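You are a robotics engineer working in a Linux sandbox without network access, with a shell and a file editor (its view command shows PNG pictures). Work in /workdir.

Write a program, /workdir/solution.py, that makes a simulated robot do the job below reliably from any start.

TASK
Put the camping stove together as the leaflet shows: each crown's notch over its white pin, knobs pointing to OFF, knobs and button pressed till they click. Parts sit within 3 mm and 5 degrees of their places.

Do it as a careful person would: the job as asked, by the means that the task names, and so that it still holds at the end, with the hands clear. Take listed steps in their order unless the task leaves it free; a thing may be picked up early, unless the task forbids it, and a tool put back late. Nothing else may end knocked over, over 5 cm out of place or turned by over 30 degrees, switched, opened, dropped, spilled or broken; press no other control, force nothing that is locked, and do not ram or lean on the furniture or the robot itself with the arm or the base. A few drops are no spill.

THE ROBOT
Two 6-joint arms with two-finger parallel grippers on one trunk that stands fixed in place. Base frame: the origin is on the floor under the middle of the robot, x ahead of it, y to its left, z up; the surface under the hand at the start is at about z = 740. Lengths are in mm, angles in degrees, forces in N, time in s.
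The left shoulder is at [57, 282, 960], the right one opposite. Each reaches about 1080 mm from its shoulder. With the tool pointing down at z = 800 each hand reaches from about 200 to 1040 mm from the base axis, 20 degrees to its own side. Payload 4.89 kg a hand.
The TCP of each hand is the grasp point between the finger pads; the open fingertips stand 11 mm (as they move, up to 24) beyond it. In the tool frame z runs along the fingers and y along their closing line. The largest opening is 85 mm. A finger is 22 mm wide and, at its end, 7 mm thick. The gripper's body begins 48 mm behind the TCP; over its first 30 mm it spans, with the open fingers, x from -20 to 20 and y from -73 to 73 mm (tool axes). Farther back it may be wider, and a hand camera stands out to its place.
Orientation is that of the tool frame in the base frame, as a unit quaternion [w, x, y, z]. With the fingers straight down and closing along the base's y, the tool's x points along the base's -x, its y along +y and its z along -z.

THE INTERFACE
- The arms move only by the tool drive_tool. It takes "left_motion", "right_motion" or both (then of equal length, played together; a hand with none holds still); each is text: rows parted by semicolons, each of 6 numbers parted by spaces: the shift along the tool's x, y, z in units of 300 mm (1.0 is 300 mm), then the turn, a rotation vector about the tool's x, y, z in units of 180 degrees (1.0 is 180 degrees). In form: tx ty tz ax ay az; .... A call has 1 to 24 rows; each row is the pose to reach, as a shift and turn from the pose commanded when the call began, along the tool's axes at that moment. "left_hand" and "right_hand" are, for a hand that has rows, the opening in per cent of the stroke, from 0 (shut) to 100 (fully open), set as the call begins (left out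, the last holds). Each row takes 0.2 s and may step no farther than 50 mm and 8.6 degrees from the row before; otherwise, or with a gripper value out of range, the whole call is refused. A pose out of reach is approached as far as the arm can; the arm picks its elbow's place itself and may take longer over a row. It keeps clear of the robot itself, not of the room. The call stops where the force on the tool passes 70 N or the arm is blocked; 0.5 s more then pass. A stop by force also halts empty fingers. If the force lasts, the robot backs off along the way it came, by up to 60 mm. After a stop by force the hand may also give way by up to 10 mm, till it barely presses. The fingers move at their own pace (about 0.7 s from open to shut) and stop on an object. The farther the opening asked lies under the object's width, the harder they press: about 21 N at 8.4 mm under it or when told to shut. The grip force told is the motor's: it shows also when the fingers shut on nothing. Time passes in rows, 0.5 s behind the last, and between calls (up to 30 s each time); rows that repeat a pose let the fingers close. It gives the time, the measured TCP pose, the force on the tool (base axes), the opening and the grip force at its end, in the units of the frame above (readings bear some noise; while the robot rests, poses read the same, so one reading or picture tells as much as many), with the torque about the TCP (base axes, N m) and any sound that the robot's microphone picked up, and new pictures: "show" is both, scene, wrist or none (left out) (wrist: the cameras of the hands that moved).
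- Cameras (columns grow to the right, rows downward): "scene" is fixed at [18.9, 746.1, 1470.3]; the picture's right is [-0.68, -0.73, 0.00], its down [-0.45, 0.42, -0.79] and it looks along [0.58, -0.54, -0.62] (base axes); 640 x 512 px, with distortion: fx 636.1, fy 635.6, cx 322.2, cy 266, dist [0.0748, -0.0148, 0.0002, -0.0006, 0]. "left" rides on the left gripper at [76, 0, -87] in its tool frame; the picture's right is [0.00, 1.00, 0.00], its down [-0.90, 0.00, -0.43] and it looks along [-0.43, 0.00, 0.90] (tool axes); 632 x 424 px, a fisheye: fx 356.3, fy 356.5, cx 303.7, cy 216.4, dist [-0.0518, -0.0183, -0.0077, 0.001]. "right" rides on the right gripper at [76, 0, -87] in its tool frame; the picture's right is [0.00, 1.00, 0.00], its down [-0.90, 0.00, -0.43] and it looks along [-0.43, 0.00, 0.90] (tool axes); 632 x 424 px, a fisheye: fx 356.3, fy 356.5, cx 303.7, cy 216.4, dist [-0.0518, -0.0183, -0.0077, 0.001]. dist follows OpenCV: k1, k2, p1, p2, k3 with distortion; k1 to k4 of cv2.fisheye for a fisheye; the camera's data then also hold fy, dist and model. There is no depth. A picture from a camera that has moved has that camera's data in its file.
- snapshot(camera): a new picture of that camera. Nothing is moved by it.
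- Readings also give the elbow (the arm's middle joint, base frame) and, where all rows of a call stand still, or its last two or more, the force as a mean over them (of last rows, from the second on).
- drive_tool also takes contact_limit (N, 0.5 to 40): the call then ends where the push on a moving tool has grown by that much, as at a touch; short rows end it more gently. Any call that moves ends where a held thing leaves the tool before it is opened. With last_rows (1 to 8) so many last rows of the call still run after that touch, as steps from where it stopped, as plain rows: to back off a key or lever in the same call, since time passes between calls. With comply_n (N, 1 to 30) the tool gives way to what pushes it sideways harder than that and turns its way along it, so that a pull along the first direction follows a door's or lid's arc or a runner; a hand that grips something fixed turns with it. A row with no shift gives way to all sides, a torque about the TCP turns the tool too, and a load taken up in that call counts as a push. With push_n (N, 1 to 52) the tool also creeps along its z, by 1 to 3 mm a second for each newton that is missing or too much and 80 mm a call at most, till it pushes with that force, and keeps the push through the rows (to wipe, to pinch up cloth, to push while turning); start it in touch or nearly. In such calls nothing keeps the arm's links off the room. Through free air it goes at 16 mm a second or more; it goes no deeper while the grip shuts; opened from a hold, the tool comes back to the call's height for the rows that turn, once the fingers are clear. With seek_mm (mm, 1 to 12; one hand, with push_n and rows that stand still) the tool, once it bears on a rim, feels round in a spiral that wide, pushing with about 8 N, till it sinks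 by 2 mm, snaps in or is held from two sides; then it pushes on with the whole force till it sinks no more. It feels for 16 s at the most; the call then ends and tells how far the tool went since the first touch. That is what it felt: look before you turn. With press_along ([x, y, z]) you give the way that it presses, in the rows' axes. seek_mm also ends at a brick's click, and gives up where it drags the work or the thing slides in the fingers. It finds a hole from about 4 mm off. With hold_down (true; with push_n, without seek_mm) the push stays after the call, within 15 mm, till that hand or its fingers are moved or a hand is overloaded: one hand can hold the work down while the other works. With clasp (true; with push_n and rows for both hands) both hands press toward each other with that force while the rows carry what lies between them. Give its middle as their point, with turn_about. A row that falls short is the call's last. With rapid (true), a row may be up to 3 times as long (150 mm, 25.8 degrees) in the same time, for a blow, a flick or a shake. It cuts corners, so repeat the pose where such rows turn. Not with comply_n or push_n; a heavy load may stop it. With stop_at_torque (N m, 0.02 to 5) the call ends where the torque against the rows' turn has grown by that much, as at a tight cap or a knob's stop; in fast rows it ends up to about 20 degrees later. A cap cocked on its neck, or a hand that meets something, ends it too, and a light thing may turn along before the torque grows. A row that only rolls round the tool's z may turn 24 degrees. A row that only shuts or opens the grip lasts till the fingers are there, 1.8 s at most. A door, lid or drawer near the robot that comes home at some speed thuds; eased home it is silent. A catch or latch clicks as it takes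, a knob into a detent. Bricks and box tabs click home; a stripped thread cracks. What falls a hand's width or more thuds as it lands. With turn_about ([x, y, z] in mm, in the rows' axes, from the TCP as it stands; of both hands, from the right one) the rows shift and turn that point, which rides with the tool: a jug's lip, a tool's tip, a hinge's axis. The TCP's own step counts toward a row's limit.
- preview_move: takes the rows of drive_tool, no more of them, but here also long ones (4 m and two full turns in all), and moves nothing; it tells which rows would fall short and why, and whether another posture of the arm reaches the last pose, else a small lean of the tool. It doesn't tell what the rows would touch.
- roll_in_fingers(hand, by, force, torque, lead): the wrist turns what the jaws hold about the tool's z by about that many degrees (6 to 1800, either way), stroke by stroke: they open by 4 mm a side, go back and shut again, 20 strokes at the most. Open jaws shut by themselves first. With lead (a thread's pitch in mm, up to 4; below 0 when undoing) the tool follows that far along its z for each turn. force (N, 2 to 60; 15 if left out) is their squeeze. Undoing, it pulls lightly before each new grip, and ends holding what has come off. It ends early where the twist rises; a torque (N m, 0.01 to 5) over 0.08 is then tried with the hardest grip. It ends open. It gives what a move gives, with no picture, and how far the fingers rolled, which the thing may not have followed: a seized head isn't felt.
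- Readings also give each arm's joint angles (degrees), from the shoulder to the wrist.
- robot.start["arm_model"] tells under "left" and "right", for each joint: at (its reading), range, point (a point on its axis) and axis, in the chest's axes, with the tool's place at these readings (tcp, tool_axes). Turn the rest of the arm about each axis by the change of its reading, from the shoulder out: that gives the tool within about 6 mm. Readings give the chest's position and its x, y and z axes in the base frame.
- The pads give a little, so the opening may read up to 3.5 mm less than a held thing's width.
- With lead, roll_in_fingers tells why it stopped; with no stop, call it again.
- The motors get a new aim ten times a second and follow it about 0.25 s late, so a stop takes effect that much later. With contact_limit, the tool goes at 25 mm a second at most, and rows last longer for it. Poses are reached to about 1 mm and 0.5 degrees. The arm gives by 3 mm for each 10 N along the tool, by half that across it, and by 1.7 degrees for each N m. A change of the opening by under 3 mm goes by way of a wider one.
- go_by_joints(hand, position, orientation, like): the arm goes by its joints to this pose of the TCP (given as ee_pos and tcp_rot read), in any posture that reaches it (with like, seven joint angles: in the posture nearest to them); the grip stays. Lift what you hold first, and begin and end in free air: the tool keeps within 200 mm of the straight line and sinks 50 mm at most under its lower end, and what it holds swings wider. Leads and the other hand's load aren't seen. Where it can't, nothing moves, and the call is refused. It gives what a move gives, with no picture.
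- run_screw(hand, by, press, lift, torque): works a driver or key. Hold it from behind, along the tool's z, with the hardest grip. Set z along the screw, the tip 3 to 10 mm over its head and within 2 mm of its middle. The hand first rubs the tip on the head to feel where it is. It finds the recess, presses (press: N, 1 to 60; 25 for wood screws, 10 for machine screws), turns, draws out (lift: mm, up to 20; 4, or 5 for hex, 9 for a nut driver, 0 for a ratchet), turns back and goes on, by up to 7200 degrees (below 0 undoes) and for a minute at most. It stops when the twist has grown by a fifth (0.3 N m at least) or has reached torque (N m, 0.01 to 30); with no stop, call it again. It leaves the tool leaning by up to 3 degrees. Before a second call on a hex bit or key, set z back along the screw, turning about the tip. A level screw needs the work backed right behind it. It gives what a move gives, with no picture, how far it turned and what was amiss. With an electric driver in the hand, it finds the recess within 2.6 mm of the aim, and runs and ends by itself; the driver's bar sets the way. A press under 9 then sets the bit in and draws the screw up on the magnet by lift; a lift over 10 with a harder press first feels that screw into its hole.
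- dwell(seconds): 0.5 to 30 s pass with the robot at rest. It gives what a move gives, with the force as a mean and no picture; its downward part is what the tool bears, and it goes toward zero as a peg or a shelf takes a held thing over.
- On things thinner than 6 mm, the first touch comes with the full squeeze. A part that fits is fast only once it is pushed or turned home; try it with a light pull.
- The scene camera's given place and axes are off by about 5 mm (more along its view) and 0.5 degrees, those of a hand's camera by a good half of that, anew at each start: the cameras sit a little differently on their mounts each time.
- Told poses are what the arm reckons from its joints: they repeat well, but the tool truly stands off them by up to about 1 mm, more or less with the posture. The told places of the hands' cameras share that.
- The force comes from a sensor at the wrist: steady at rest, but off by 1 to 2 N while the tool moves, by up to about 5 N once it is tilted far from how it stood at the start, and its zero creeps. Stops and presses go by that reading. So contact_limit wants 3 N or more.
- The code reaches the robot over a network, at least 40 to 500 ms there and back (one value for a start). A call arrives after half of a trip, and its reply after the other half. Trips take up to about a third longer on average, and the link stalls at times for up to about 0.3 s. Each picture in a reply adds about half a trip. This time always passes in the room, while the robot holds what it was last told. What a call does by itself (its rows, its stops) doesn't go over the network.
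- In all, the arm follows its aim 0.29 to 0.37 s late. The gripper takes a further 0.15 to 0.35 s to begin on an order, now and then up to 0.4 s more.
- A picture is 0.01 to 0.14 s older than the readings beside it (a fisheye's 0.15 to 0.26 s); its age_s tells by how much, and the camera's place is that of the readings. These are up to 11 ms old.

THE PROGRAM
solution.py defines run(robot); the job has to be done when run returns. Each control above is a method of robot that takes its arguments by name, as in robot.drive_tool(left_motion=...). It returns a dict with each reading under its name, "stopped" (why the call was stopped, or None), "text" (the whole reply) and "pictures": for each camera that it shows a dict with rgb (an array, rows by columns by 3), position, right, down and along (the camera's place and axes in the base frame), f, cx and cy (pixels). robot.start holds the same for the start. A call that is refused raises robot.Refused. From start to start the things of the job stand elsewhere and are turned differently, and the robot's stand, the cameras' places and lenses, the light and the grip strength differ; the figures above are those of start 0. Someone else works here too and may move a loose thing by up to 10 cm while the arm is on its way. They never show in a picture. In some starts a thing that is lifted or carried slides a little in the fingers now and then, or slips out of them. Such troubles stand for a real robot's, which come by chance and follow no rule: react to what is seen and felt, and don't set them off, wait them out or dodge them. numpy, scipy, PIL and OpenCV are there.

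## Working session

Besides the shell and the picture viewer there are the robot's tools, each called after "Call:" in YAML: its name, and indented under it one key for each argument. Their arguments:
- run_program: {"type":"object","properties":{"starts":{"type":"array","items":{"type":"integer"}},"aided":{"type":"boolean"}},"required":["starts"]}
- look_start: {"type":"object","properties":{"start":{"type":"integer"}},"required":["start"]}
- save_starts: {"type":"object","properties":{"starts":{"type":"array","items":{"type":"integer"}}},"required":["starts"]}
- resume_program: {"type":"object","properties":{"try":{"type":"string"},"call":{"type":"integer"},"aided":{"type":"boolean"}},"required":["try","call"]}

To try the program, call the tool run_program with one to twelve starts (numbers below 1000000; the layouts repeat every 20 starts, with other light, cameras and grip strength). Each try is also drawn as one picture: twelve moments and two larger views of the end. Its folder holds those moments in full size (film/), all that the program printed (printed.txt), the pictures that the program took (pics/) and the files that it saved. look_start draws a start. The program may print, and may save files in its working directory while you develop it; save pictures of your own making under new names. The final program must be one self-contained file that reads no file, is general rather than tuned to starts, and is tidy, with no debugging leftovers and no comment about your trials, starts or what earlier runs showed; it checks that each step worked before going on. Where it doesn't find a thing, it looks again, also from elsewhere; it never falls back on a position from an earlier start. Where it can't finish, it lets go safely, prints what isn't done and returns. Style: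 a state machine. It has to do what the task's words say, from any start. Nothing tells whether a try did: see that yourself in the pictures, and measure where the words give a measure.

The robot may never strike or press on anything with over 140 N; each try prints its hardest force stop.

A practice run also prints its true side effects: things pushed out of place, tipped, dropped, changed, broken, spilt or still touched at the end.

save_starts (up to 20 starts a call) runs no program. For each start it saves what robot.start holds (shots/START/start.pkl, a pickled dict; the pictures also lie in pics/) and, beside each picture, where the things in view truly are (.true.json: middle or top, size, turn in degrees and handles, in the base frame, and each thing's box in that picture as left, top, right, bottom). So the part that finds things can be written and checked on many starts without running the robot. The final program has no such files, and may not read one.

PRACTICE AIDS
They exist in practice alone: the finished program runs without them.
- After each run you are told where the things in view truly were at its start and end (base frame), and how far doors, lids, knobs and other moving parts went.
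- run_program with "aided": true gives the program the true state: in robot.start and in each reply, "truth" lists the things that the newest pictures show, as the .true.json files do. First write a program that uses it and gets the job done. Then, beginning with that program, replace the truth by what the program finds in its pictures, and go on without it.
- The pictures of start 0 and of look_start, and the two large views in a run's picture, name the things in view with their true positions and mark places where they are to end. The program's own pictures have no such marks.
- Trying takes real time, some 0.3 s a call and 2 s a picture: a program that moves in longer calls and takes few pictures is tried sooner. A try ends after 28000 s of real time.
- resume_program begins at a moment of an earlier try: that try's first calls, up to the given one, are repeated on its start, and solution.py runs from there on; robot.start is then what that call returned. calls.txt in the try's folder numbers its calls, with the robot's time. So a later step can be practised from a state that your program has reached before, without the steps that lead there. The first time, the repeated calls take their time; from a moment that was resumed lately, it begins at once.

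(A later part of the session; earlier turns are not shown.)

```bash
cd /workdir; cat dev/src/c_view.py dev/src/d_search.py
```

```text
# --------------------------------------------------------------------------
# Pictures and the fitting of models to them
# --------------------------------------------------------------------------

NOMINAL_MOUNT = pose_at((76, 0, -87), rotation=turn((0, -25.53, 0)) @ turn((0, 0, 90)))
DARK_LEVEL = 8.0
LENS_LIMIT = 330.0

# A tone is a log colour told as (shade, red over green, green over blue), less that of the wood.
TO_TONE = np.array([[1 / 3, 1 / 3, 1 / 3], [1, -1, 0], [0, 1, -1]], np.float32)
TONES, TONE_SPREADS = np.array([
    [(-0.20, 0.00, 0.00), (0.60, 0.300, 0.300)],    # anything else
    [(-0.05, 0.00, 0.00), (0.28, 0.022, 0.025)],    # wood
    [(-0.40, 0.48, -0.09), (0.30, 0.150, 0.040)],   # red
    [(0.28, -0.08, -0.04), (0.20, 0.025, 0.025)],   # cream
    [(-0.12, -0.07, -0.09), (0.24, 0.025, 0.030)],  # steel
    [(-0.25, 0.07, 0.23), (0.30, 0.040, 0.070)],    # brass
    [(-0.70, -0.07, -0.16), (0.20, 0.030, 0.045)],  # black
    [(-0.20, 0.34, 0.25), (0.30, 0.080, 0.100)],    # orange
    [(0.25, -0.07, -0.07), (0.22, 0.025, 0.030)],   # white
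], np.float32).transpose(1, 0, 2)
LOG_COLOURS = np.vstack([TONES, TONES[BLACK]]) @ np.linalg.inv(TO_TONE).T


@dataclass
class Camera:
    """A hand camera: its pose in the tool frame, and the tone in which it shows the table's wood."""
    mount: np.ndarray = field(default_factory=NOMINAL_MOUNT.copy)
    wood: np.ndarray = field(default_factory=lambda: np.zeros(3, np.float32))


class View:
    """A fisheye picture of a hand camera, with the tool's pose and opening at that moment."""

    def __init__(self, picture, camera, tool, opening):
        self.camera, self.tool = camera, tool
        self.hand = (hand_model(round(opening * 5) / 5), tool)
        self.focal = np.array([picture["f"], picture["fy"]])
        self.centre = np.array([picture["cx"], picture["cy"]])
        self.distortion = np.r_[np.asarray(picture["dist"])[::-1], 1.0]
        self.raw = np.asarray(picture["rgb"])
        self.size = np.array(self.raw.shape[1::-1])

    @property
    def eye(self):
        return self.tool @ self.camera.mount

    @cached_property
    def rgb(self):
        return cv2.GaussianBlur(self.raw.astype(np.float32), (0, 0), 0.7)

    @cached_property
    def log(self):
        return np.log(cv2.GaussianBlur(self.rgb, (0, 0), 0.8) + DARK_LEVEL)

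    @cached_property
    def slopes(self):
        """Change of the log colour over 3 px, along columns and along rows."""
        return np.stack([cv2.Sobel(self.log, cv2.CV_32F, *order) * 3 / 8
                         for order in ((1, 0), (0, 1))], 2)

    @cached_property
    def likeness(self):
        """For each pixel and material, from 0 to 1, how well the one's tone speaks for the other."""
        tones = self.log @ TO_TONE.T - self.camera.wood
        density = np.stack([np.exp(-0.5 * (((tones - tone) / sigma) ** 2).sum(-1)) / sigma.prod()
                            for tone, sigma in zip(TONES, TONE_SPREADS)], -1) + 1e-9
        density[..., NOTHING] *= 5
        density[..., STEEL] = np.maximum(density[..., STEEL], 0.5 * density[..., WHITE])
        return density / density.max(-1, keepdims=True)

    def project(self, points):
        local = apply(inverse(self.eye), points)
        off_axis = np.hypot(local[..., 0], local[..., 1]) + 1e-9
        angle = np.minimum(np.arctan2(off_axis, local[..., 2]), 1.25)
        scale = angle * np.polyval(self.distortion, angle ** 2) / off_axis
        return self.centre + self.focal * scale[..., None] * local[..., :2]

    def rays(self, pixels):
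        flat = (pixels - self.centre) / self.focal
        radius = np.minimum(np.linalg.norm(flat, axis=-1), 0.98) + 1e-9
        angle = radius
        for _ in range(10):
            angle = radius / np.polyval(self.distortion, angle ** 2)
        return np.c_[unit(flat) * np.sin(angle)[:, None], np.cos(angle)] @ self.eye[:3, :3].T

    def holds(self, pixels, margin=4):
        return (np.all((pixels > margin) & (pixels < self.size - 1 - margin), axis=-1)
                & (np.linalg.norm(pixels - self.centre, axis=-1) < LENS_LIMIT - margin))

    def sample(self, image, pixels):
        """Values of an image at a two-dimensional array of pixels."""
        pixels = pixels.astype(np.float32)
        return cv2.remap(image, pixels[..., 0], pixels[..., 1], cv2.INTER_LINEAR,
                         borderMode=cv2.BORDER_REPLICATE)

    def lookup(self, image, pixels):
        """Values of an image at the nearest whole pixels."""
        pixels = np.clip(np.round(pixels).astype(int), 0, self.size - 1)
        return image[pixels[..., 1], pixels[..., 0]]

    def depths(self, scene):
        """An image of the distance to the hand and the scene, their borders a little widened."""
        columns, rows = (np.arange(2, size, 4) for size in self.size)
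        depth = cast([self.hand, *scene], self.eye[:3, 3], self.rays(grid(columns, rows)))[0]
        depth = np.minimum(depth, 1e4).reshape(len(columns), len(rows)).T.astype(np.float32)
        return cv2.erode(cv2.resize(depth, self.size, interpolation=cv2.INTER_NEAREST), np.ones((5, 5)))

    def motion(self, points, pivot):
        """Pixel motion of points for each of the six parts of a step about the pivot."""
        pixels = self.project(points)
        by_shift = np.stack([self.project(points + 0.1 * axis) - pixels for axis in np.eye(3)], -1)
        by_turn = np.cross((points - pivot)[:, None], by_shift) * np.radians(1)
        return np.concatenate([by_shift, by_turn], -1) * 10


class Outline:
    """The edges that a model is expected to show in a view, and what they should look like."""

    def __init__(self, view, model, pose, others):
        eye = view.eye[:3, 3]
        points, tangents = model.outline(apply(inverse(pose), eye))
        points, tangents = apply(pose, points), tangents @ pose[:3, :3].T
        pixels = view.project(points)
        normals = unit(view.project(points + 0.1 * tangents) - pixels)[:, ::-1] * (1, -1)

        offsets = np.array([-0.7, 0.7, -3.0, 3.0])[:, None, None]
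        rays = view.rays((pixels + offsets * normals).reshape(-1, 2))
        scene = [(model, pose), *others]
        depth, owner, material, face = (a.reshape(4, -1) for a in cast(scene, eye, rays))
        behind = np.linalg.norm(points - eye, axis=1) - depth[:2]
        own = (owner[:2] == 0) & (np.abs(behind) < 6)
        keep = own.any(0) & (behind.min(0) < 1) & (behind.max(0) < 6) & view.holds(pixels)
        keep &= ~((material == HAND) & (owner != 0)).any(0)

        contrast = LOG_COLOURS[material[1]] - LOG_COLOURS[material[0]]
        shade = contrast.mean(1)
        tint = contrast - shade[:, None]
        border = (np.abs(shade) > 0.5) | (np.linalg.norm(tint, axis=1) > 0.1)
        crease = (np.isin(material[0], (STEEL, BRASS)) & (material[0] == material[1])
                  & ((face[0] != face[1]) | (np.abs(behind[0] - behind[1]) > 2)))
        keep &= border | crease

        self.view, self.pose = view, pose
        self.points, self.pixels, self.normals = points[keep], pixels[keep], normals[keep]
        self.shade = (np.sign(shade) * (np.abs(shade) > 0.5))[keep]
        self.tint = (tint / np.maximum(np.linalg.norm(tint, axis=1), 0.15)[:, None])[keep]
        self.motion = view.motion(self.points, pose[:3, 3])

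    def __len__(self):
        return len(self.points)

    def response(self, change):
        """How much changes of log colour (points x samples x 3) look like the expected edges."""
        shade = change.mean(-1)
        shade = np.where(self.shade[:, None] == 0, 0.6 * np.abs(shade), self.shade[:, None] * shade)
        return shade + np.einsum("nsc,nc->ns", change, self.tint)

    def sweep(self, poses):
        """For each of many poses near the outline's own, how well the picture supports it."""
        moves = np.asarray(poses) @ inverse(self.pose)
        pixels = self.view.project(np.einsum("sij,nj->nsi", moves[:, :3, :3], self.points) + moves[:, :3, 3])
        change = np.einsum("nsic,ni->nsc", self.view.lookup(self.view.slopes, pixels), self.normals)
        response = np.maximum(self.response(change), 0)
        return (response / (response + 0.12)).mean(0)

    def measure(self, reach):
        """Offset (px) and strength of the best edge across each point, within the reach."""
        offsets = np.arange(-reach - 1.5, reach + 1.6, 0.5)
        line = self.pixels[:, None] + offsets[:, None] * self.normals[:, None]
        along = self.normals[:, None, ::-1] * (1, -1)
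        profile = np.mean([self.view.sample(self.view.rgb, line + k * along) for k in (-1, 0, 1)], 0)
        profile = profile / (profile.mean(1, keepdims=True) + DARK_LEVEL)
        response = self.response(profile[:, 4:] - profile[:, :-4])
        before, here, after = response[:, :-2], response[:, 1:-1], response[:, 2:]
        offsets = offsets[3:-3]
        peaks = np.where((here >= before) & (here > after), here, 0)
        best = np.arange(len(self)), (peaks / (1 + (offsets / reach) ** 2)).argmax(1)
        curve = np.minimum(before[best] - 2 * here[best] + after[best], -1e-6)
        return offsets[best[1]] + np.clip(0.25 * (before - after)[best] / curve, -0.3, 0.3), peaks[best]


@dataclass
class Fit:
    pose: np.ndarray
    support: float = 0.0                # share of the expected edges that were found
    count: int = 0                      # edge points found
    information: np.ndarray = field(default_factory=lambda: np.zeros((6, 6)))
    quality: float = 0.0                # of a part's fit, by its edges and its colours


def leeway(sigmas, axes=np.eye(3), pivot=(0, 0, 0)):
    """Information matrix of a step with these sigmas along the axes, and about the axes at a pivot."""
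    frame = np.kron(np.eye(2), axes.T)
    frame[:3, 3:] = axes.T @ np.cross(np.eye(3), pivot).T * np.radians(1)
    return frame.T @ np.diag(np.asarray(sigmas, float) ** -2) @ frame


def fit(views, model, pose, others, prior, doubt):
    """Refines a pose that may be off by doubt (mm) till the model's outline lies on the edges."""
    result = Fit(pose)
    scale = max([view.focal[0] / np.linalg.norm(view.eye[:3, 3] - pose[:3, 3]) for view in views] + [0])
    for reach in [*np.geomspace(np.clip(doubt * scale, 2, 12), 1.5, 3), 1.5]:
        hands = [[] if model is view.hand[0] else [view.hand] for view in views]
        outlines = [Outline(v, model, result.pose, hand + others) for v, hand in zip(views, hands)]
        outlines = [outline for outline in outlines if len(outline)]
        if sum(map(len, outlines)) < 10:
            return Fit(result.pose)
        offset, strength = np.hstack([outline.measure(reach) for outline in outlines])
        jacobian = np.vstack([np.einsum("ni,nij->nj", o.normals, o.motion) for o in outlines])
        trust = np.clip((strength - 0.03) / 0.12, 0, 1)
        pull, step = prior @ step_between(result.pose, pose), np.zeros(6)
        for width in np.geomspace(reach, max(0.4, reach / 5), 6):
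            weights = trust / (1 + ((offset - jacobian @ step) / width) ** 2) ** 2
            information = jacobian.T @ (weights[:, None] * jacobian)
            step = np.linalg.solve(information + prior, jacobian.T @ (weights * offset) + pull)
        found = (strength > 0.05) & (np.abs(offset - jacobian @ step) < 1.0)
        result = Fit(nudged(result.pose, step), found.mean(), int(found.sum()), information)
    return result


# --------------------------------------------------------------------------
# Searching the pictures
# --------------------------------------------------------------------------

TABLE_Z = 740.0
TABLE_POSE = pose_at(TABLE_Z * UP)
WORK_AREA = ((220.0, -620.0), (1160.0, 900.0))
MOUNT_SIGMAS = np.array([3.0, 3.0, 3.0, 0.35, 0.35, 0.35])
ARM_SLACK = np.diag([0.5, 0.5, 0.5, 0.1, 0.1, 0.1]) ** 2
PAD_SLACK = np.diag([0.6, 0.6, 0.6, 1.0, 1.0, 1.0]) ** 2


@dataclass(frozen=True)
class Patch:
    """A level patch on or beside a thing where a material should show, or should not."""
    material: int
    height: float
    covers: Callable
    shows: bool = True


@dataclass
class Match:
    score: float
    pose: np.ndarray


def ring(inner, outer):
    return lambda x, y: (np.hypot(x, y) >= inner) & (np.hypot(x, y) <= outer)


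def strip(front, back, right, left):
    return lambda x, y: (x >= front) & (x <= back) & (y >= right) & (y <= left)


STOVE_PATTERN = (
    Patch(CREAM, 0, strip(-114, -52, -168, 168)), Patch(RED, 0, strip(-48, 122, -186, 186)),
    Patch(RED, 0, strip(-120, -48, 172, 186)), Patch(RED, 0, strip(-120, -48, -186, -172)),
    Patch(RED, 0, strip(-48, -10, -186, 186)))
LEAFLET_PATTERN = (
    Patch(RED, 44, strip(18, 38, -180, 200)), Patch(WHITE, 88, strip(48, 64, -206, 206)),
    Patch(WOOD, 0, strip(0, 100, 185, 208), False), Patch(WOOD, 0, strip(0, 100, 212, 235)),
    Patch(WOOD, 0, strip(0, 100, -208, -185), False), Patch(WOOD, 0, strip(0, 100, -235, -212)))


def balance_colours(camera, views):
    """Takes the commonest tone on the table for that of its wood."""
    points = np.c_[grid(np.arange(300, 1000, 5), np.arange(-350, 600, 5)), np.full(140 * 190, TABLE_Z)]
    tones = []
    for view in views:
        pixels = view.project(points)
        clear = view.holds(pixels, 20) & (view.lookup(view.depths([]), pixels) > 300)
        tones.append(view.lookup(view.log, pixels[clear]) @ TO_TONE.T)
    tones = np.vstack(tones)
    bins = np.linspace(-0.3, 0.5, 161)
    counts = cv2.GaussianBlur(np.histogram2d(tones[:, 1], tones[:, 2], bins)[0], (0, 0), 3)
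    commonest = bins[list(np.unravel_index(counts.argmax(), counts.shape))]
    camera.wood = np.median(tones[np.linalg.norm(tones[:, 1:] - commonest, axis=1) < 0.04], axis=0)


class Mosaic:
    """Views laid over each other on level planes, as seen from above."""

    def __init__(self, views, area, pitch, screens):
        self.views, self.pitch = views, pitch
        axes = [np.arange(low, high, pitch) for low, high in zip(*area)]
        self.cells, self.shape = grid(*axes), tuple(map(len, axes))
        self.depths = [view.depths(screens) for view in views]

    def sights(self, height):
        """For each view, the cells' likeness to the materials and the weight of that sight."""
        points = np.c_[self.cells, np.full(len(self.cells), height)]
        for view, depths in zip(self.views, self.depths):
            pixels, offsets = view.project(points), view.eye[:3, 3] - points
            distance = np.linalg.norm(offsets, axis=1)
            seen = view.holds(pixels, 8) & (view.lookup(depths, pixels) > distance - 12)
            weight = seen * (np.maximum(offsets[:, 2], 0) / distance) ** 4 * (400 / distance) ** 2
            yield view.lookup(view.likeness, pixels), weight.astype(np.float32)[:, None]

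    def layer(self, height):
        """The cells' mean likeness to the materials, and whether they were seen."""
        total, weights = 0, 1e-9
        for likeness, weight in self.sights(height):
            total, weights = total + likeness * weight, weights + weight
        seen = (weights > 0.003).astype(np.float32)
        return (seen * total / weights).reshape(*self.shape, -1), seen.reshape(self.shape)

    def matches(self, pattern, level, radius, yaws=(0,), least=0.3, count=1, allowed=True):
        """The best separate places of a pattern on a level, among the allowed cells."""
        offsets = self.pitch * np.arange(-int(radius / self.pitch), int(radius / self.pitch) + 1)
        layers = {height: self.layer(level + height) for height in {patch.height for patch in pattern}}
        scores = np.ones((len(yaws), *self.shape), np.float32)
        for (index, yaw), patch in itertools.product(enumerate(yaws), pattern):
            x, y = (grid(offsets, offsets) @ turn(yaw * UP)[:2, :2]).T
            kernel = patch.covers(x, y).reshape(len(offsets), -1).astype(np.float32)
            likeness, seen = layers[patch.height]
            total, share = (cv2.filter2D(image, -1, kernel / kernel.sum(), borderType=cv2.BORDER_CONSTANT)
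                            for image in (likeness[..., patch.material], seen))
            mean = (total + 0.003) / (share + 0.03)
            scores[index] *= mean if patch.shows else 1 - mean
        best, best_yaw = scores.max(0).ravel() * allowed, np.asarray(yaws)[scores.argmax(0).ravel()]
        found = []
        while len(found) < count and best.max() >= least:
            cell = best.argmax()
            found.append(Match(best[cell], pose_at((*self.cells[cell], level), best_yaw[cell])))
            best[np.linalg.norm(self.cells - self.cells[cell], axis=1) < radius] = -1
        return found


def around(pose, reach):
    return pose[:2, 3] - reach, pose[:2, 3] + reach


def best_views(views, pose, screens, count=3):
    """The views that show a place largest, most from above and least hidden."""
    points = apply(pose, grid((-15, 0, 15), (-15, 0, 15), (12,)))
    worth = []
    for view in views:
        offsets = points - view.eye[:3, 3]
        distance = np.linalg.norm(offsets, axis=1)
        depth = cast([view.hand, *screens], view.eye[:3, 3], unit(offsets))[0]
        seen = view.holds(view.project(points), 15) & (depth > distance - 12)
        worth.append(seen.mean() ** 2 * np.mean(offsets[:, 2] ** 2 / distance ** 4))
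    return [views[i] for i in np.argsort(worth)[::-1][:count] if worth[i] > 0.2 * max(worth)]


def agreement(views, model, poses, others):
    """For each pose, how well the colours in the views agree with the model's (0 to 1)."""
    totals, counts = np.zeros(len(poses)), np.zeros(len(poses))
    main = model.shapes[0].material
    for view in views:
        outline = view.project(np.vstack([apply(pose, model.skin) for pose in poses]))
        low, high = outline.min(0) - 2, outline.max(0) + 2
        pitch = max(1, int(np.sqrt(np.prod(high - low) / 2500)))
        pixels = grid(*[np.arange(int(a), b, pitch) for a, b in zip(low, high)])
        pixels = pixels[view.holds(pixels)]
        eye, rays, likeness = view.eye[:3, 3], view.rays(pixels), view.lookup(view.likeness, pixels)
        depth, _, behind, _ = cast([view.hand, *others], eye, rays)
        telling = (behind != HAND) & (behind != main)
        for index, pose in enumerate(poses):
            own_depth, _, material, _ = cast([(model, pose)], eye, rays)
            shown = own_depth < depth
            agrees = np.where(shown & (material == main), likeness[:, main], 1 - likeness[:, main])
            totals[index] += agrees[shown | telling].sum()
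            counts[index] += (shown | telling).sum()
    return totals / np.maximum(counts, 1)


def find_stove(views, model=STOVE, screens=()):
    """The stove's pose, or None."""
    level, screens = TABLE_Z + STOVE_HEIGHT, list(screens)
    mosaic = Mosaic(views, WORK_AREA, 6.0, screens)
    for rough in mosaic.matches(STOVE_PATTERN, level, 235, np.arange(0, 360, 6), 0.1):
        finer = Mosaic(views, around(rough.pose, 260), 2.5, screens)
        for match in finer.matches(STOVE_PATTERN, level, 235, yaw_of(rough.pose) + spread(5, 1), 0.1):
            views = best_views(views, match.pose, screens, 5)
            found = fit(views, model, match.pose, screens, leeway((10, 10, 1, 0.1, 0.1, 2)), 5.0)
            return found.pose if found.support > 0.3 else None
    return None


def find_leaflet(views, stove):
    """The leaflet's pose, or None."""
    mosaic = Mosaic(views, WORK_AREA, 5.0, [(STOVE, stove)])
    for match in mosaic.matches(LEAFLET_PATTERN, TABLE_Z, 265, spread(45, 3), 0.02, 3):
        if gap_between(match.pose @ pose_at(LEAFLET.middle), stove) > 200:
            return match.pose
    return None


def fit_part(views, kind, pose, others, prior, doubt):
    """Fits a part and rates the fit; one that shows little of the part's outline rates low."""
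    found = fit(views, kind.model, pose, others, prior, doubt)
    if found.count:
        enough = len(views) * np.pi * kind.radius / kind.model.pitch
        colour = agreement(views, kind.model, [found.pose], others)[0]
        found.quality = found.support * colour * min(1, found.count / enough)
    return found


def examine(views, kind, pose, others):
    """Fits a part that stands about at this pose, turned in any way."""
    views = best_views(views, pose, others)
    found = fit_part(views, kind, pose, others, leeway((8, 8, 0.7, 0.2, 0.2, 0.01)), 4.0)
    if kind.period and found.count:
        poses = [found.pose @ pose_at(yaw=yaw) for yaw in np.arange(0, kind.period, kind.period / 45)]
        pose = poses[agreement(views, kind.model, poses, others).argmax()]
        found = fit_part(views, kind, pose, others, leeway((4, 4, 0.7, 0.2, 0.2, 8)), 2.0)
    return found


def find_hold(view, kind, grip, hold, others):
    """Fits a part that the hand holds about at this pose in the tool frame, or that slid from there."""
    tool, pose = view.tool, view.tool @ hold
    pads = (tool @ pose_at(fingertip(grip.width) * UP))[:3, 3]
    sigmas = np.array([3, 1, 2, 1.5, 5, 3 if kind.period else 0.3])
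    return fit_part([view], kind, pose, others, leeway(sigmas, tool[:3, :3], pads - pose[:3, 3]), 3.0)


def calibrate(views, stove):
    """Finds how the cameras sit on their hands, from views of the stove and of their own pads.

    Sets the cameras' mounts and returns the stove's pose.
    """
    cameras = list({id(view.camera): view.camera for view in views}.values())
    level = pose_at((*stove[:2, 3], TABLE_Z + STOVE_HEIGHT), yaw_of(stove))
    for doubt in (8.0, 3.0, 1.5):
        sightings = []
        for view in views:
            on_stove = fit([view], STOVE, stove, [], leeway((doubt, doubt, doubt, 0.5, 0.5, 0.5)), doubt)
            on_pads = fit([view], *view.hand, [(TABLE, TABLE_POSE)],
                          leeway((doubt, doubt, doubt, 0.2, 0.2, 0.2)), doubt / 2)
            for seen, known, slack in ((on_stove, None, ARM_SLACK), (on_pads, view.tool, PAD_SLACK)):
                if seen.support > 0.45 and seen.count > 30:
                    weight = np.linalg.inv(np.linalg.inv(seen.information + 1e-6 * np.eye(6)) + slack)
                    root = np.linalg.cholesky((weight + weight.T) / 2 + 1e-9 * np.eye(6)).T
                    sightings.append((view, inverse(view.eye) @ seen.pose, known, root))

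        def misfits(steps):
            stove_step, *mount_steps = steps.reshape(-1, 6)
            mounts = {id(c): nudged(NOMINAL_MOUNT, step) for c, step in zip(cameras, mount_steps)}
            rows = [stove_step / (20, 20, 3, 0.1, 0.1, 3), *(mount_steps / MOUNT_SIGMAS)]
            for view, in_camera, known, root in sightings:
                place = nudged(level, stove_step) if known is None else known
                rows.append(root @ step_between(place, view.tool @ mounts[id(view.camera)] @ in_camera))
            return np.concatenate(rows)

        solution = least_squares(misfits, np.zeros(6 + 6 * len(cameras)), loss="soft_l1", f_scale=2)
        stove_step, *mount_steps = solution.x.reshape(-1, 6)
        stove = nudged(level, stove_step)
        for camera, step in zip(cameras, mount_steps):
            camera.mount = nudged(NOMINAL_MOUNT, step)
    return stove
```

```bash
cd /workdir; cat dev/src/e_parts.py dev/src/f_arm.py dev/src/g_plan.py
```

```text
# --------------------------------------------------------------------------
# The parts, and how to hold them
# --------------------------------------------------------------------------

PITCHES = (0, 10, -10, 18, -18, 26, -26)
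ALL_ROUND = tuple(range(0, 360, 15))


@dataclass(frozen=True, eq=False)
class Grip:
    tool: np.ndarray        # the tool's pose in the part's frame
    width: float            # the opening that holds the part
    opening: float          # the opening to come down with
    pitch: float
    cost: float


def grips(yaws, tips, width, opening, offset=(0, 0), cost=0.0):
    """Grips at these yaws with the fingertips this high, each also pitched about the closing line."""
    found = []
    for yaw, pitch in itertools.product(yaws, PITCHES):
        height = tips + 8 * np.sin(np.radians(abs(pitch)))
        at_tips = pose_at(yaw=yaw) @ tool_pose((*offset, height), lean=(0, -pitch))
        tool = at_tips @ pose_at(-fingertip(width) * UP)
        found.append(Grip(tool, width, opening, pitch, cost + abs(pitch) / 12))
    return tuple(found)


@dataclass(frozen=True, eq=False)
class Kind:
    name: str
    model: Model
    radius: float
    period: float           # turn after which it looks the same; 0 for a round part
    seat: float             # height of its foot over the stove's top when in place
    pattern: tuple
    grips: tuple
    clicks: bool = False


def disc_pattern(material, radius, height):
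    return (Patch(material, height, ring(0, radius - 2)),
            Patch(material, height, ring(radius + 4, radius + 9), False))


def ring_pattern(material, inner, outer, height):
    return (Patch(material, height, ring(inner, outer)),
            Patch(material, height, ring(inner - 18, inner - 8), False),
            Patch(material, height, ring(outer + 7, outer + 13), False))


def crown_kind(name, radius):
    clear_of_notch = np.arange(-60, 61, 15)
    width, opening = 2 * radius, 2 * radius + 20
    return Kind(name, crown_model(radius), radius, 360, 5, disc_pattern(BRASS, radius, 16),
                grips(clear_of_notch, 10, width, opening)
                + grips(clear_of_notch + 180, 10, width, opening, cost=0.3))


def cover_kind(name, radius):
    return Kind(name, cover_model(radius), radius, 0, 20, disc_pattern(BLACK, radius, 10),
                grips(ALL_ROUND, 7, 2 * radius, 2 * radius + 20))


PRONGS = np.arange(45, 360, 90)
DRIP_DISH = Kind("drip dish", DISH, 55, 0, 0, ring_pattern(STEEL, 37, 52, 8),
                 grips(ALL_ROUND, 6.5, 4.4, 24, (0, 54)) + grips(ALL_ROUND, 6.5, 4.4, 24, (0, -54)))
LARGE_CROWN, SMALL_CROWN = crown_kind("large crown", 28.5), crown_kind("small crown", 22.5)
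LARGE_COVER, SMALL_COVER = cover_kind("large cover", 29), cover_kind("small cover", 23)
PAN_SUPPORT = Kind("pan support", support_model(), 67, 90, 0, ring_pattern(BLACK, 58, 63.5, 5),
                   grips(PRONGS, 38, 4.8, 24, (-38, 0)) + grips(PRONGS, 38, 4.8, 24, (38, 0), cost=0.3))
STOVE_KNOB = Kind("knob", KNOB, 16.5, 360, 2, disc_pattern(BLACK, 16.5, 11),
                  grips((0, 180), 14, 12, 28) + grips(ALL_ROUND, 3.5, 33, 50, cost=2.5), clicks=True)
IGNITER = Kind("igniter button", BUTTON, 10.5, 0, 2, disc_pattern(ORANGE, 10.5, 11),
               grips(ALL_ROUND, 6, 21, 39), clicks=True)

# The leaflet's steps: what goes where on the stove.
LEFT_BURNER, RIGHT_BURNER = (BURNER_X, SIDE_Y), (BURNER_X, -SIDE_Y)
LEAFLET_STEPS = (
    ("left drip dish", DRIP_DISH, LEFT_BURNER), ("right drip dish", DRIP_DISH, RIGHT_BURNER),
    ("large crown", LARGE_CROWN, LEFT_BURNER), ("small crown", SMALL_CROWN, RIGHT_BURNER),
    ("large cover", LARGE_COVER, LEFT_BURNER), ("small cover", SMALL_COVER, RIGHT_BURNER),
    ("left pan support", PAN_SUPPORT, LEFT_BURNER), ("right pan support", PAN_SUPPORT, RIGHT_BURNER),
    ("left knob", STOVE_KNOB, (STEM_X, SIDE_Y)), ("right knob", STOVE_KNOB, (STEM_X, -SIDE_Y)),
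    ("igniter button", IGNITER, (STEM_X, 0)))


@dataclass(eq=False)
class Part:
    """A part with its place on the stove, and what is known of it."""
    name: str
    kind: Kind
    place: tuple
    pose: np.ndarray = None
    done: bool = False
    tries: int = 0

    def seat(self, stove):
        return stove @ pose_at((*self.place, self.kind.seat))


# --------------------------------------------------------------------------
# The arms
# --------------------------------------------------------------------------

STROKE = 85.0
ROW_SHIFT, ROW_TURN, ROWS_PER_CALL = 45.0, 8.0, 24
UPPER_ARM, FOREARM, WRIST_OFFSET, WRIST_LINK, TOOL_LENGTH = 425.0, 392.2, 134.0, 100.0, 242.0
ROLL_LIMIT = 165.0


@dataclass
class Posture:
    heading: float          # of the arm's plane
    roll: float             # of the hand against that plane
    spare: float            # how much farther the arm could stretch
    joints: np.ndarray      # the bends of the arm, from the hand to the elbow

    def within(self, spare=4.0):
        return self.spare > spare and abs(self.roll) < ROLL_LIMIT


class Arm:
    """One arm with its gripper and camera."""

    def __init__(self, robot, side):
        self.robot, self.side = robot, side
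        self.outward = 1 if side == "left" else -1
        self.shoulder = np.add(robot.start["arm_model"][side]["point"][0], robot.start["chest position"])
        self.camera, self.view, self.clicks = Camera(), None, 0
        self.read(robot.start)

    def read(self, reply):
        self.tool = pose_at(reply[f"{self.side}_ee_pos"], rotation=Rotation.from_quat(
            np.roll(reply[f"{self.side}_tcp_rot"], -1)).as_matrix())
        self.opening = reply[f"{self.side}_opening"]
        self.force = np.array(reply.get(f"{self.side}_mean force") or reply[f"{self.side}_ft_force"])
        self.stopped = reply["stopped"]
        heard = " ".join(line for line in reply["text"].splitlines() if line.startswith("heard"))
        self.clicks += "snap" in heard or "click" in heard
        picture = (reply.get("pictures") or {}).get(self.side)
        if picture is not None:
            self.view = View(picture, self.camera, self.tool, self.opening)

    def posture(self, tool):
        """Inverse kinematics, as far as reach and clearance need it."""
        wrist = tool[:3, 3] - TOOL_LENGTH * tool[:3, 2]
        x, y, _ = wrist - self.shoulder
        heading = np.arctan2(y, x) + self.outward * np.arcsin(min(WRIST_OFFSET / np.hypot(x, y), 1))
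        ahead = np.array([np.cos(heading), np.sin(heading), 0])
        across = np.array([-ahead[1], ahead[0], 0])
        link = unit(np.cross(tool[:3, 2], across))
        bend = wrist - WRIST_LINK * link
        forearm_end = bend + self.outward * WRIST_OFFSET * across
        forward, height = (forearm_end - self.shoulder) @ ahead, forearm_end[2] - self.shoulder[2]
        stretch = np.hypot(forward, height)
        rise = np.arctan2(height, forward) + np.arccos(np.clip(
            (UPPER_ARM ** 2 + stretch ** 2 - FOREARM ** 2) / (2 * UPPER_ARM * stretch), -1, 1))
        elbow = self.shoulder + UPPER_ARM * (np.cos(rise) * ahead + np.sin(rise) * UP)
        return Posture(np.degrees(heading),
                       np.degrees(np.arctan2(-link @ tool[:3, 1], -link @ tool[:3, 0])),
                       UPPER_ARM + FOREARM - stretch if forward > 60 else -np.inf,
                       np.array([tool[:3, 3] - 150 * tool[:3, 2], wrist, bend, forearm_end, elbow]))

    def line(self, start, goal, shift=ROW_SHIFT, least=1):
        """Poses along a straight move; the hand turns the way round that its last joint allows."""
        ends = []
        for tool in (start, goal):
            heading, (yaw, lean) = self.posture(tool).heading, yaw_and_lean(tool)
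            ends.append(np.r_[tool[:3, 3], heading + wrapped(yaw - heading), lean])
        change = ends[1] - ends[0]
        count = max(np.linalg.norm(change[:3]) / shift, np.linalg.norm(change[3:]) / ROW_TURN, least)
        return [tool_pose(row[:3], row[3], row[4:])
                for row in np.linspace(*ends, int(np.ceil(count)) + 1)[1:]]

    def path(self, start, goals, shift=ROW_SHIFT):
        return [tool for leg in zip([start, *goals], goals) for tool in self.line(*leg, shift)]

    def motion(self, poses):
        """The drive_tool argument that takes the hand through these poses."""
        local = [inverse(self.tool) @ tool for tool in poses]
        rows = [np.r_[tool[:3, 3] / 300, turn_vector(tool[:3, :3]) / 180] for tool in local]
        return {f"{self.side}_motion": ";".join(" ".join(f"{v:.6f}" for v in row) for row in rows)}

    def move(self, *goals, shift=ROW_SHIFT, opening=None, rest=0, look=False, **options):
        """Moves through the goals and rests for some rows. Tells whether nothing stopped it."""
        poses = self.path(self.tool, goals, shift) or [self.tool]
        poses += poses[-1:] * max(rest, 2 * look)
        if opening is not None:
            options[f"{self.side}_hand"] = float(np.clip(100 * opening / STROKE, 0, 100))
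        while poses:
            rows, poses = poses[:ROWS_PER_CALL], poses[ROWS_PER_CALL:]
            show = {"show": "wrist"} if look and not poses else {}
            self.read(self.robot.drive_tool(**self.motion(rows), **options, **show))
            if self.stopped:
                return False
        return True


# --------------------------------------------------------------------------
# The table, and planning on it
# --------------------------------------------------------------------------

CARRY_Z = 950.0
APPROACH = 60.0             # height over a grip or a goal from which the hand comes straight down
LINK_RADIUS = 55.0
RELEASE_GAP = 14.0
CONVINCING = 0.34           # least quality of a fit that counts as a sighting


class World:
    """What stands on the table."""

    def __init__(self):
        self.stove = self.leaflet = self.room = None
        self.parts = [Part(*step) for step in LEAFLET_STEPS]

    def fixtures(self):
        return [(model, pose) for model, pose in ((STOVE, self.stove), (LEAFLET, self.leaflet))
                if pose is not None]

    def solids(self, *without):
        return self.fixtures() + [(part.kind.model, part.pose) for part in self.parts
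                                  if part.pose is not None and part not in without]

    def scene(self, *without):
        return self.solids(*without) + [(TABLE, TABLE_POSE)]

    def loose(self, *without):
        """The scene less the stove and what is in place on it."""
        done = [part for part in self.parts if part.done]
        return [solid for solid in self.scene(*done, *without) if solid[0] is not STOVE]

    def assembly(self):
        """The model of the stove with the parts that are in place."""
        added = [shape.placed(inverse(self.stove) @ part.pose)
                 for part in self.parts if part.done for shape in part.kind.model.shapes]
        return Model(*STOVE.shapes, *added, pitch=2.0)

    def find(self, views, parts, area=WORK_AREA):
        """Looks for parts on the table and on the stove; those not found are left without a pose."""
        for part in parts:
            part.pose = None
        mosaic = Mosaic(views, area, 2.5, self.fixtures())
        covered = [np.all(np.abs(apply(inverse(pose), np.c_[mosaic.cells, mosaic.cells[:, 0]])
                                 - model.middle)[:, :2] < (model.high - model.middle)[:2], axis=1)
                   for model, pose in self.fixtures()]
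        levels = ((TABLE_Z, ~np.any(covered, axis=0), 8), (self.stove[2, 3], covered[0], 3))
        sightings = []
        for kind, (level, allowed, count) in itertools.product({part.kind for part in parts}, levels):
            for match in mosaic.matches(kind.pattern, level, kind.radius + 10, count=count, allowed=allowed):
                sightings.append((kind, examine(views, kind, match.pose, self.scene())))
        for kind, found in sorted(sightings, key=lambda sighting: -sighting[1].quality):
            taken = any(gap_between(part.pose, found.pose) < 20 for part in self.parts
                        if part.pose is not None and not (part.done and part.kind is not kind))
            missing = [part for part in parts if part.kind is kind and part.pose is None]
            if missing and not taken and found.quality > CONVINCING:
                missing[0].pose = found.pose

    def pair_twins(self):
        """Of two like parts, gives each to the nearer place."""
        for a, b in itertools.combinations([part for part in self.parts if not part.done], 2):
            if a.kind is b.kind and b.pose is not None and (a.pose is None or (
                    (a.pose - b.pose)[:2, 3] @ (a.seat(self.stove) - b.seat(self.stove))[:2, 3] < 0)):
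                a.pose, b.pose = b.pose, a.pose

    def move_stove(self, pose):
        for part in self.parts:
            if part.done:
                part.pose = pose @ inverse(self.stove) @ part.pose
        self.stove = pose

    def map_room(self, views):
        """Notes how far each place is from whatever is neither bare table nor a known thing."""
        mosaic = Mosaic(views, WORK_AREA, 5.0, [])
        free = np.any([(likeness[:, WOOD] > 0.3) & (weight[:, 0] > 0.003)
                       for likeness, weight in mosaic.sights(TABLE_Z)], axis=0)
        cells = np.c_[mosaic.cells, np.full(len(free), TABLE_Z)]
        for model, pose in self.solids():
            free |= np.all(np.abs(apply(inverse(pose), cells) - model.middle)[:, :2]
                           < (model.high - model.middle)[:2] + 15, axis=1)
        free = cv2.morphologyEx(free.reshape(mosaic.shape).astype(np.uint8), cv2.MORPH_CLOSE, np.ones((3, 3)))
        self.room = mosaic.pitch * cv2.distanceTransform(np.pad(free[1:-1, 1:-1], 1), cv2.DIST_L2, 5)

    def room_at(self, points):
        cells = np.clip(np.round((points[:, :2] - WORK_AREA[0]) / 5), 0, np.array(self.room.shape) - 1)
        return self.room[tuple(cells.astype(int).T)]

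    def clearance(self, arm, tool, opening, solids, load=None):
        """How near the hand, its load (model, pose in the tool frame) and the arm come to the solids."""
        moving = [(hand_model(opening), tool)] + ([(load[0], tool @ load[1])] if load else [])
        joints = arm.posture(tool).joints
        links = np.vstack([np.linspace(a, b, 6) for a, b in zip(joints, joints[1:])])
        nearest = 40.0
        for model, pose in solids:
            if model is LEAFLET:
                nearest = min(nearest, model.distance(apply(inverse(pose), links)).min() - LINK_RADIUS)
            for thing, place in moving:
                apart = np.linalg.norm(apply(pose, model.middle) - apply(place, thing.middle))
                if apart < model.extent + thing.extent + nearest:
                    nearest = min(nearest, separation((model, pose), (thing, place), nearest))
        return nearest

    def effort(self, arm, tool, opening, solids):
        """The cost of bringing a hand straight down to a pose; infinite where it can't be done."""
        low, high = arm.posture(tool), arm.posture(raised(tool, APPROACH))
        if not (low.within(8) and high.within(6)):
            return np.inf
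        clearance = self.clearance(arm, tool, opening, solids)
        skin = apply(tool, hand_model(opening).skin)
        room = self.room_at(skin[skin[:, 2] < TABLE_Z + 200]).min(initial=30)
        return np.inf if clearance < 3 else (
            3 * max(0, 1 - clearance / 25) ** 2 + 0.8 * (1 - room / 30) + (abs(low.roll) / 170) ** 2
            + max(0, 1 - high.spare / 30) + max(0, low.spare - 590) / 25)

    def vantage(self, arm, tool):
        """The pose, drawn towards the shoulder till the arm reaches it and is clear of everything."""
        inward = unit((arm.shoulder - tool[:3, 3]) * (1, 1, 0))
        for pull in range(0, 400, 10):
            drawn = shifted(tool, pull * inward)
            if arm.posture(drawn).spare > 10 and self.clearance(arm, drawn, STROKE, self.solids()) > 30:
                return drawn
        return within_reach(arm, raised(tool, 100))

    def free_spots(self, arms, part):
        """Places on the table where both hands can easily handle a part, the best first."""
        points = np.c_[grid(np.arange(300, 900, 20), np.arange(-300, 400, 20)), np.full(30 * 35, TABLE_Z)]
        room = self.room_at(points) + 20
        for model, pose in self.solids(part):
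            room = np.minimum(room, model.distance(apply(inverse(pose), points))
                              + (0 if model in (STOVE, LEAFLET) else 20))
        room -= part.kind.radius
        stretch = np.max([np.linalg.norm(points[:, :2] - arm.shoulder[:2], axis=1) for arm in arms], axis=0)
        worth = np.minimum(room, 90) - np.maximum(stretch - 780, 0) - 0.02 * np.linalg.norm(
            points - part.seat(self.stove)[:3, 3], axis=1)
        spots = []
        for index in np.argsort(-worth):
            if room[index] > 30 and all(np.linalg.norm(points[index] - spot) > 70 for spot in spots):
                spots.append(points[index])
        return spots[:4]

    def beside(self, part):
        """The solids that are in the way when a part is handled at its place on the stove."""
        stack = [other for other in self.parts if other.place == part.place and (other.done or other is part)]
        return [solid for solid in self.solids(*stack) if solid[0] is not STOVE]


@dataclass
class Plan:
    arm: "Arm"
    grip: Grip
    goal: np.ndarray        # for the part: in the stove's frame if seating, else in the base frame
    seating: bool
    cost: float


def turns_of(kind):
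    return np.arange(0, 360, kind.period or 15)


def plan_transfer(world, arms, part, seating, shunned=()):
    """The cheapest way to take a part to its seat, or else to a free spot; None if there is none."""
    on_seat = gap_between(part.pose, part.seat(world.stove)) < 15
    at_start = world.beside(part) if on_seat else world.solids(part)
    if seating:
        goals = [part.seat(world.stove) @ pose_at(yaw=yaw) for yaw in turns_of(part.kind)]
        at_goal = world.beside(part)
    else:
        goals = [pose_at(spot, yaw) for spot in world.free_spots(arms, part) for yaw in range(0, 360, 45)]
        at_goal = world.solids(part)

    best, picks = None, []
    for arm, grip in itertools.product(arms, part.kind.grips):
        if (arm, grip) not in shunned and not (seating and abs(grip.pitch) > 20):
            picks.append((grip.cost, len(picks), False, arm, grip))
    heapq.heapify(picks)
    while picks and (best is None or picks[0][0] < best.cost - 0.15):
        cost, index, checked, arm, grip = heapq.heappop(picks)
        start = levelled(part.pose) @ grip.tool
        if not checked:
            cost += world.effort(arm, start, grip.opening, at_start)
            if np.isfinite(cost):
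                heapq.heappush(picks, (cost, index, True, arm, grip))
            continue
        for goal in goals:
            end = goal @ grip.tool
            total = cost + abs(arm.posture(end).roll - arm.posture(start).roll) / 400
            total += gap_between(start, end) / 2000
            if best is None or total < best.cost:
                total += world.effort(arm, end, grip.width + RELEASE_GAP, at_goal)
            if total < (best.cost if best else np.inf):
                best = Plan(arm, grip, inverse(world.stove) @ goal if seating else goal, seating, total)
    return best


def plan_part(world, arms, part, shunned=()):
    """Straight to the seat where that goes well, else by way of a free spot."""
    direct = plan_transfer(world, arms, part, True, shunned)
    if direct is not None and direct.cost < 5:
        return direct
    relay = plan_transfer(world, arms, part, False, shunned)
    return relay if direct is None or (relay is not None and relay.cost + 2 < direct.cost) else direct


def within_reach(arm, tool):
    """The pose, drawn towards the shoulder as far as the arm needs."""
    inward = unit((arm.shoulder - tool[:3, 3]) * (1, 1, 0))
    for pull in range(0, 400, 5):
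        if arm.posture(shifted(tool, pull * inward)).spare > 10:
            return shifted(tool, pull * inward)
    return tool


def plan_route(world, arm, goal, opening, load=None, without=()):
    """Waypoints to a pose over the things on the table, drawn back from the leaflet as needed."""
    solids = world.solids(*without)
    routes = [[goal]] if gap_between(arm.tool, goal) < 130 else []
    lowest, highest = sorted((arm.tool[2, 3], goal[2, 3]))
    for height in [highest, highest + 25] * bool(load) + [max(CARRY_Z, lowest)]:
        overhead = [within_reach(arm, raised(tool, max(0, height - tool[2, 3]))) for tool in (arm.tool, goal)]
        routes.append([*overhead, goal])
    for back in (80, 160, 240, 320):
        drawn = [shifted(tool, (-np.clip(tool[0, 3] - 400, 0, back), 0, 0)) for tool in overhead]
        routes.append([overhead[0], *drawn, overhead[1], goal])

    wanted = min([25] + [world.clearance(arm, tool, opening, solids, load) - 2 for tool in (arm.tool, goal)])
    best, least_risk = None, np.inf
    for route in routes:
        risk = 0.0
        for tool in arm.path(arm.tool, route, 30):
            risk += max(0, wanted - world.clearance(arm, tool, opening, solids, load))
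            risk += 0 if arm.posture(tool).spare > 0 else 5
        if risk < least_risk:
            best, least_risk = route, risk
        if risk == 0:
            break
    return best
```

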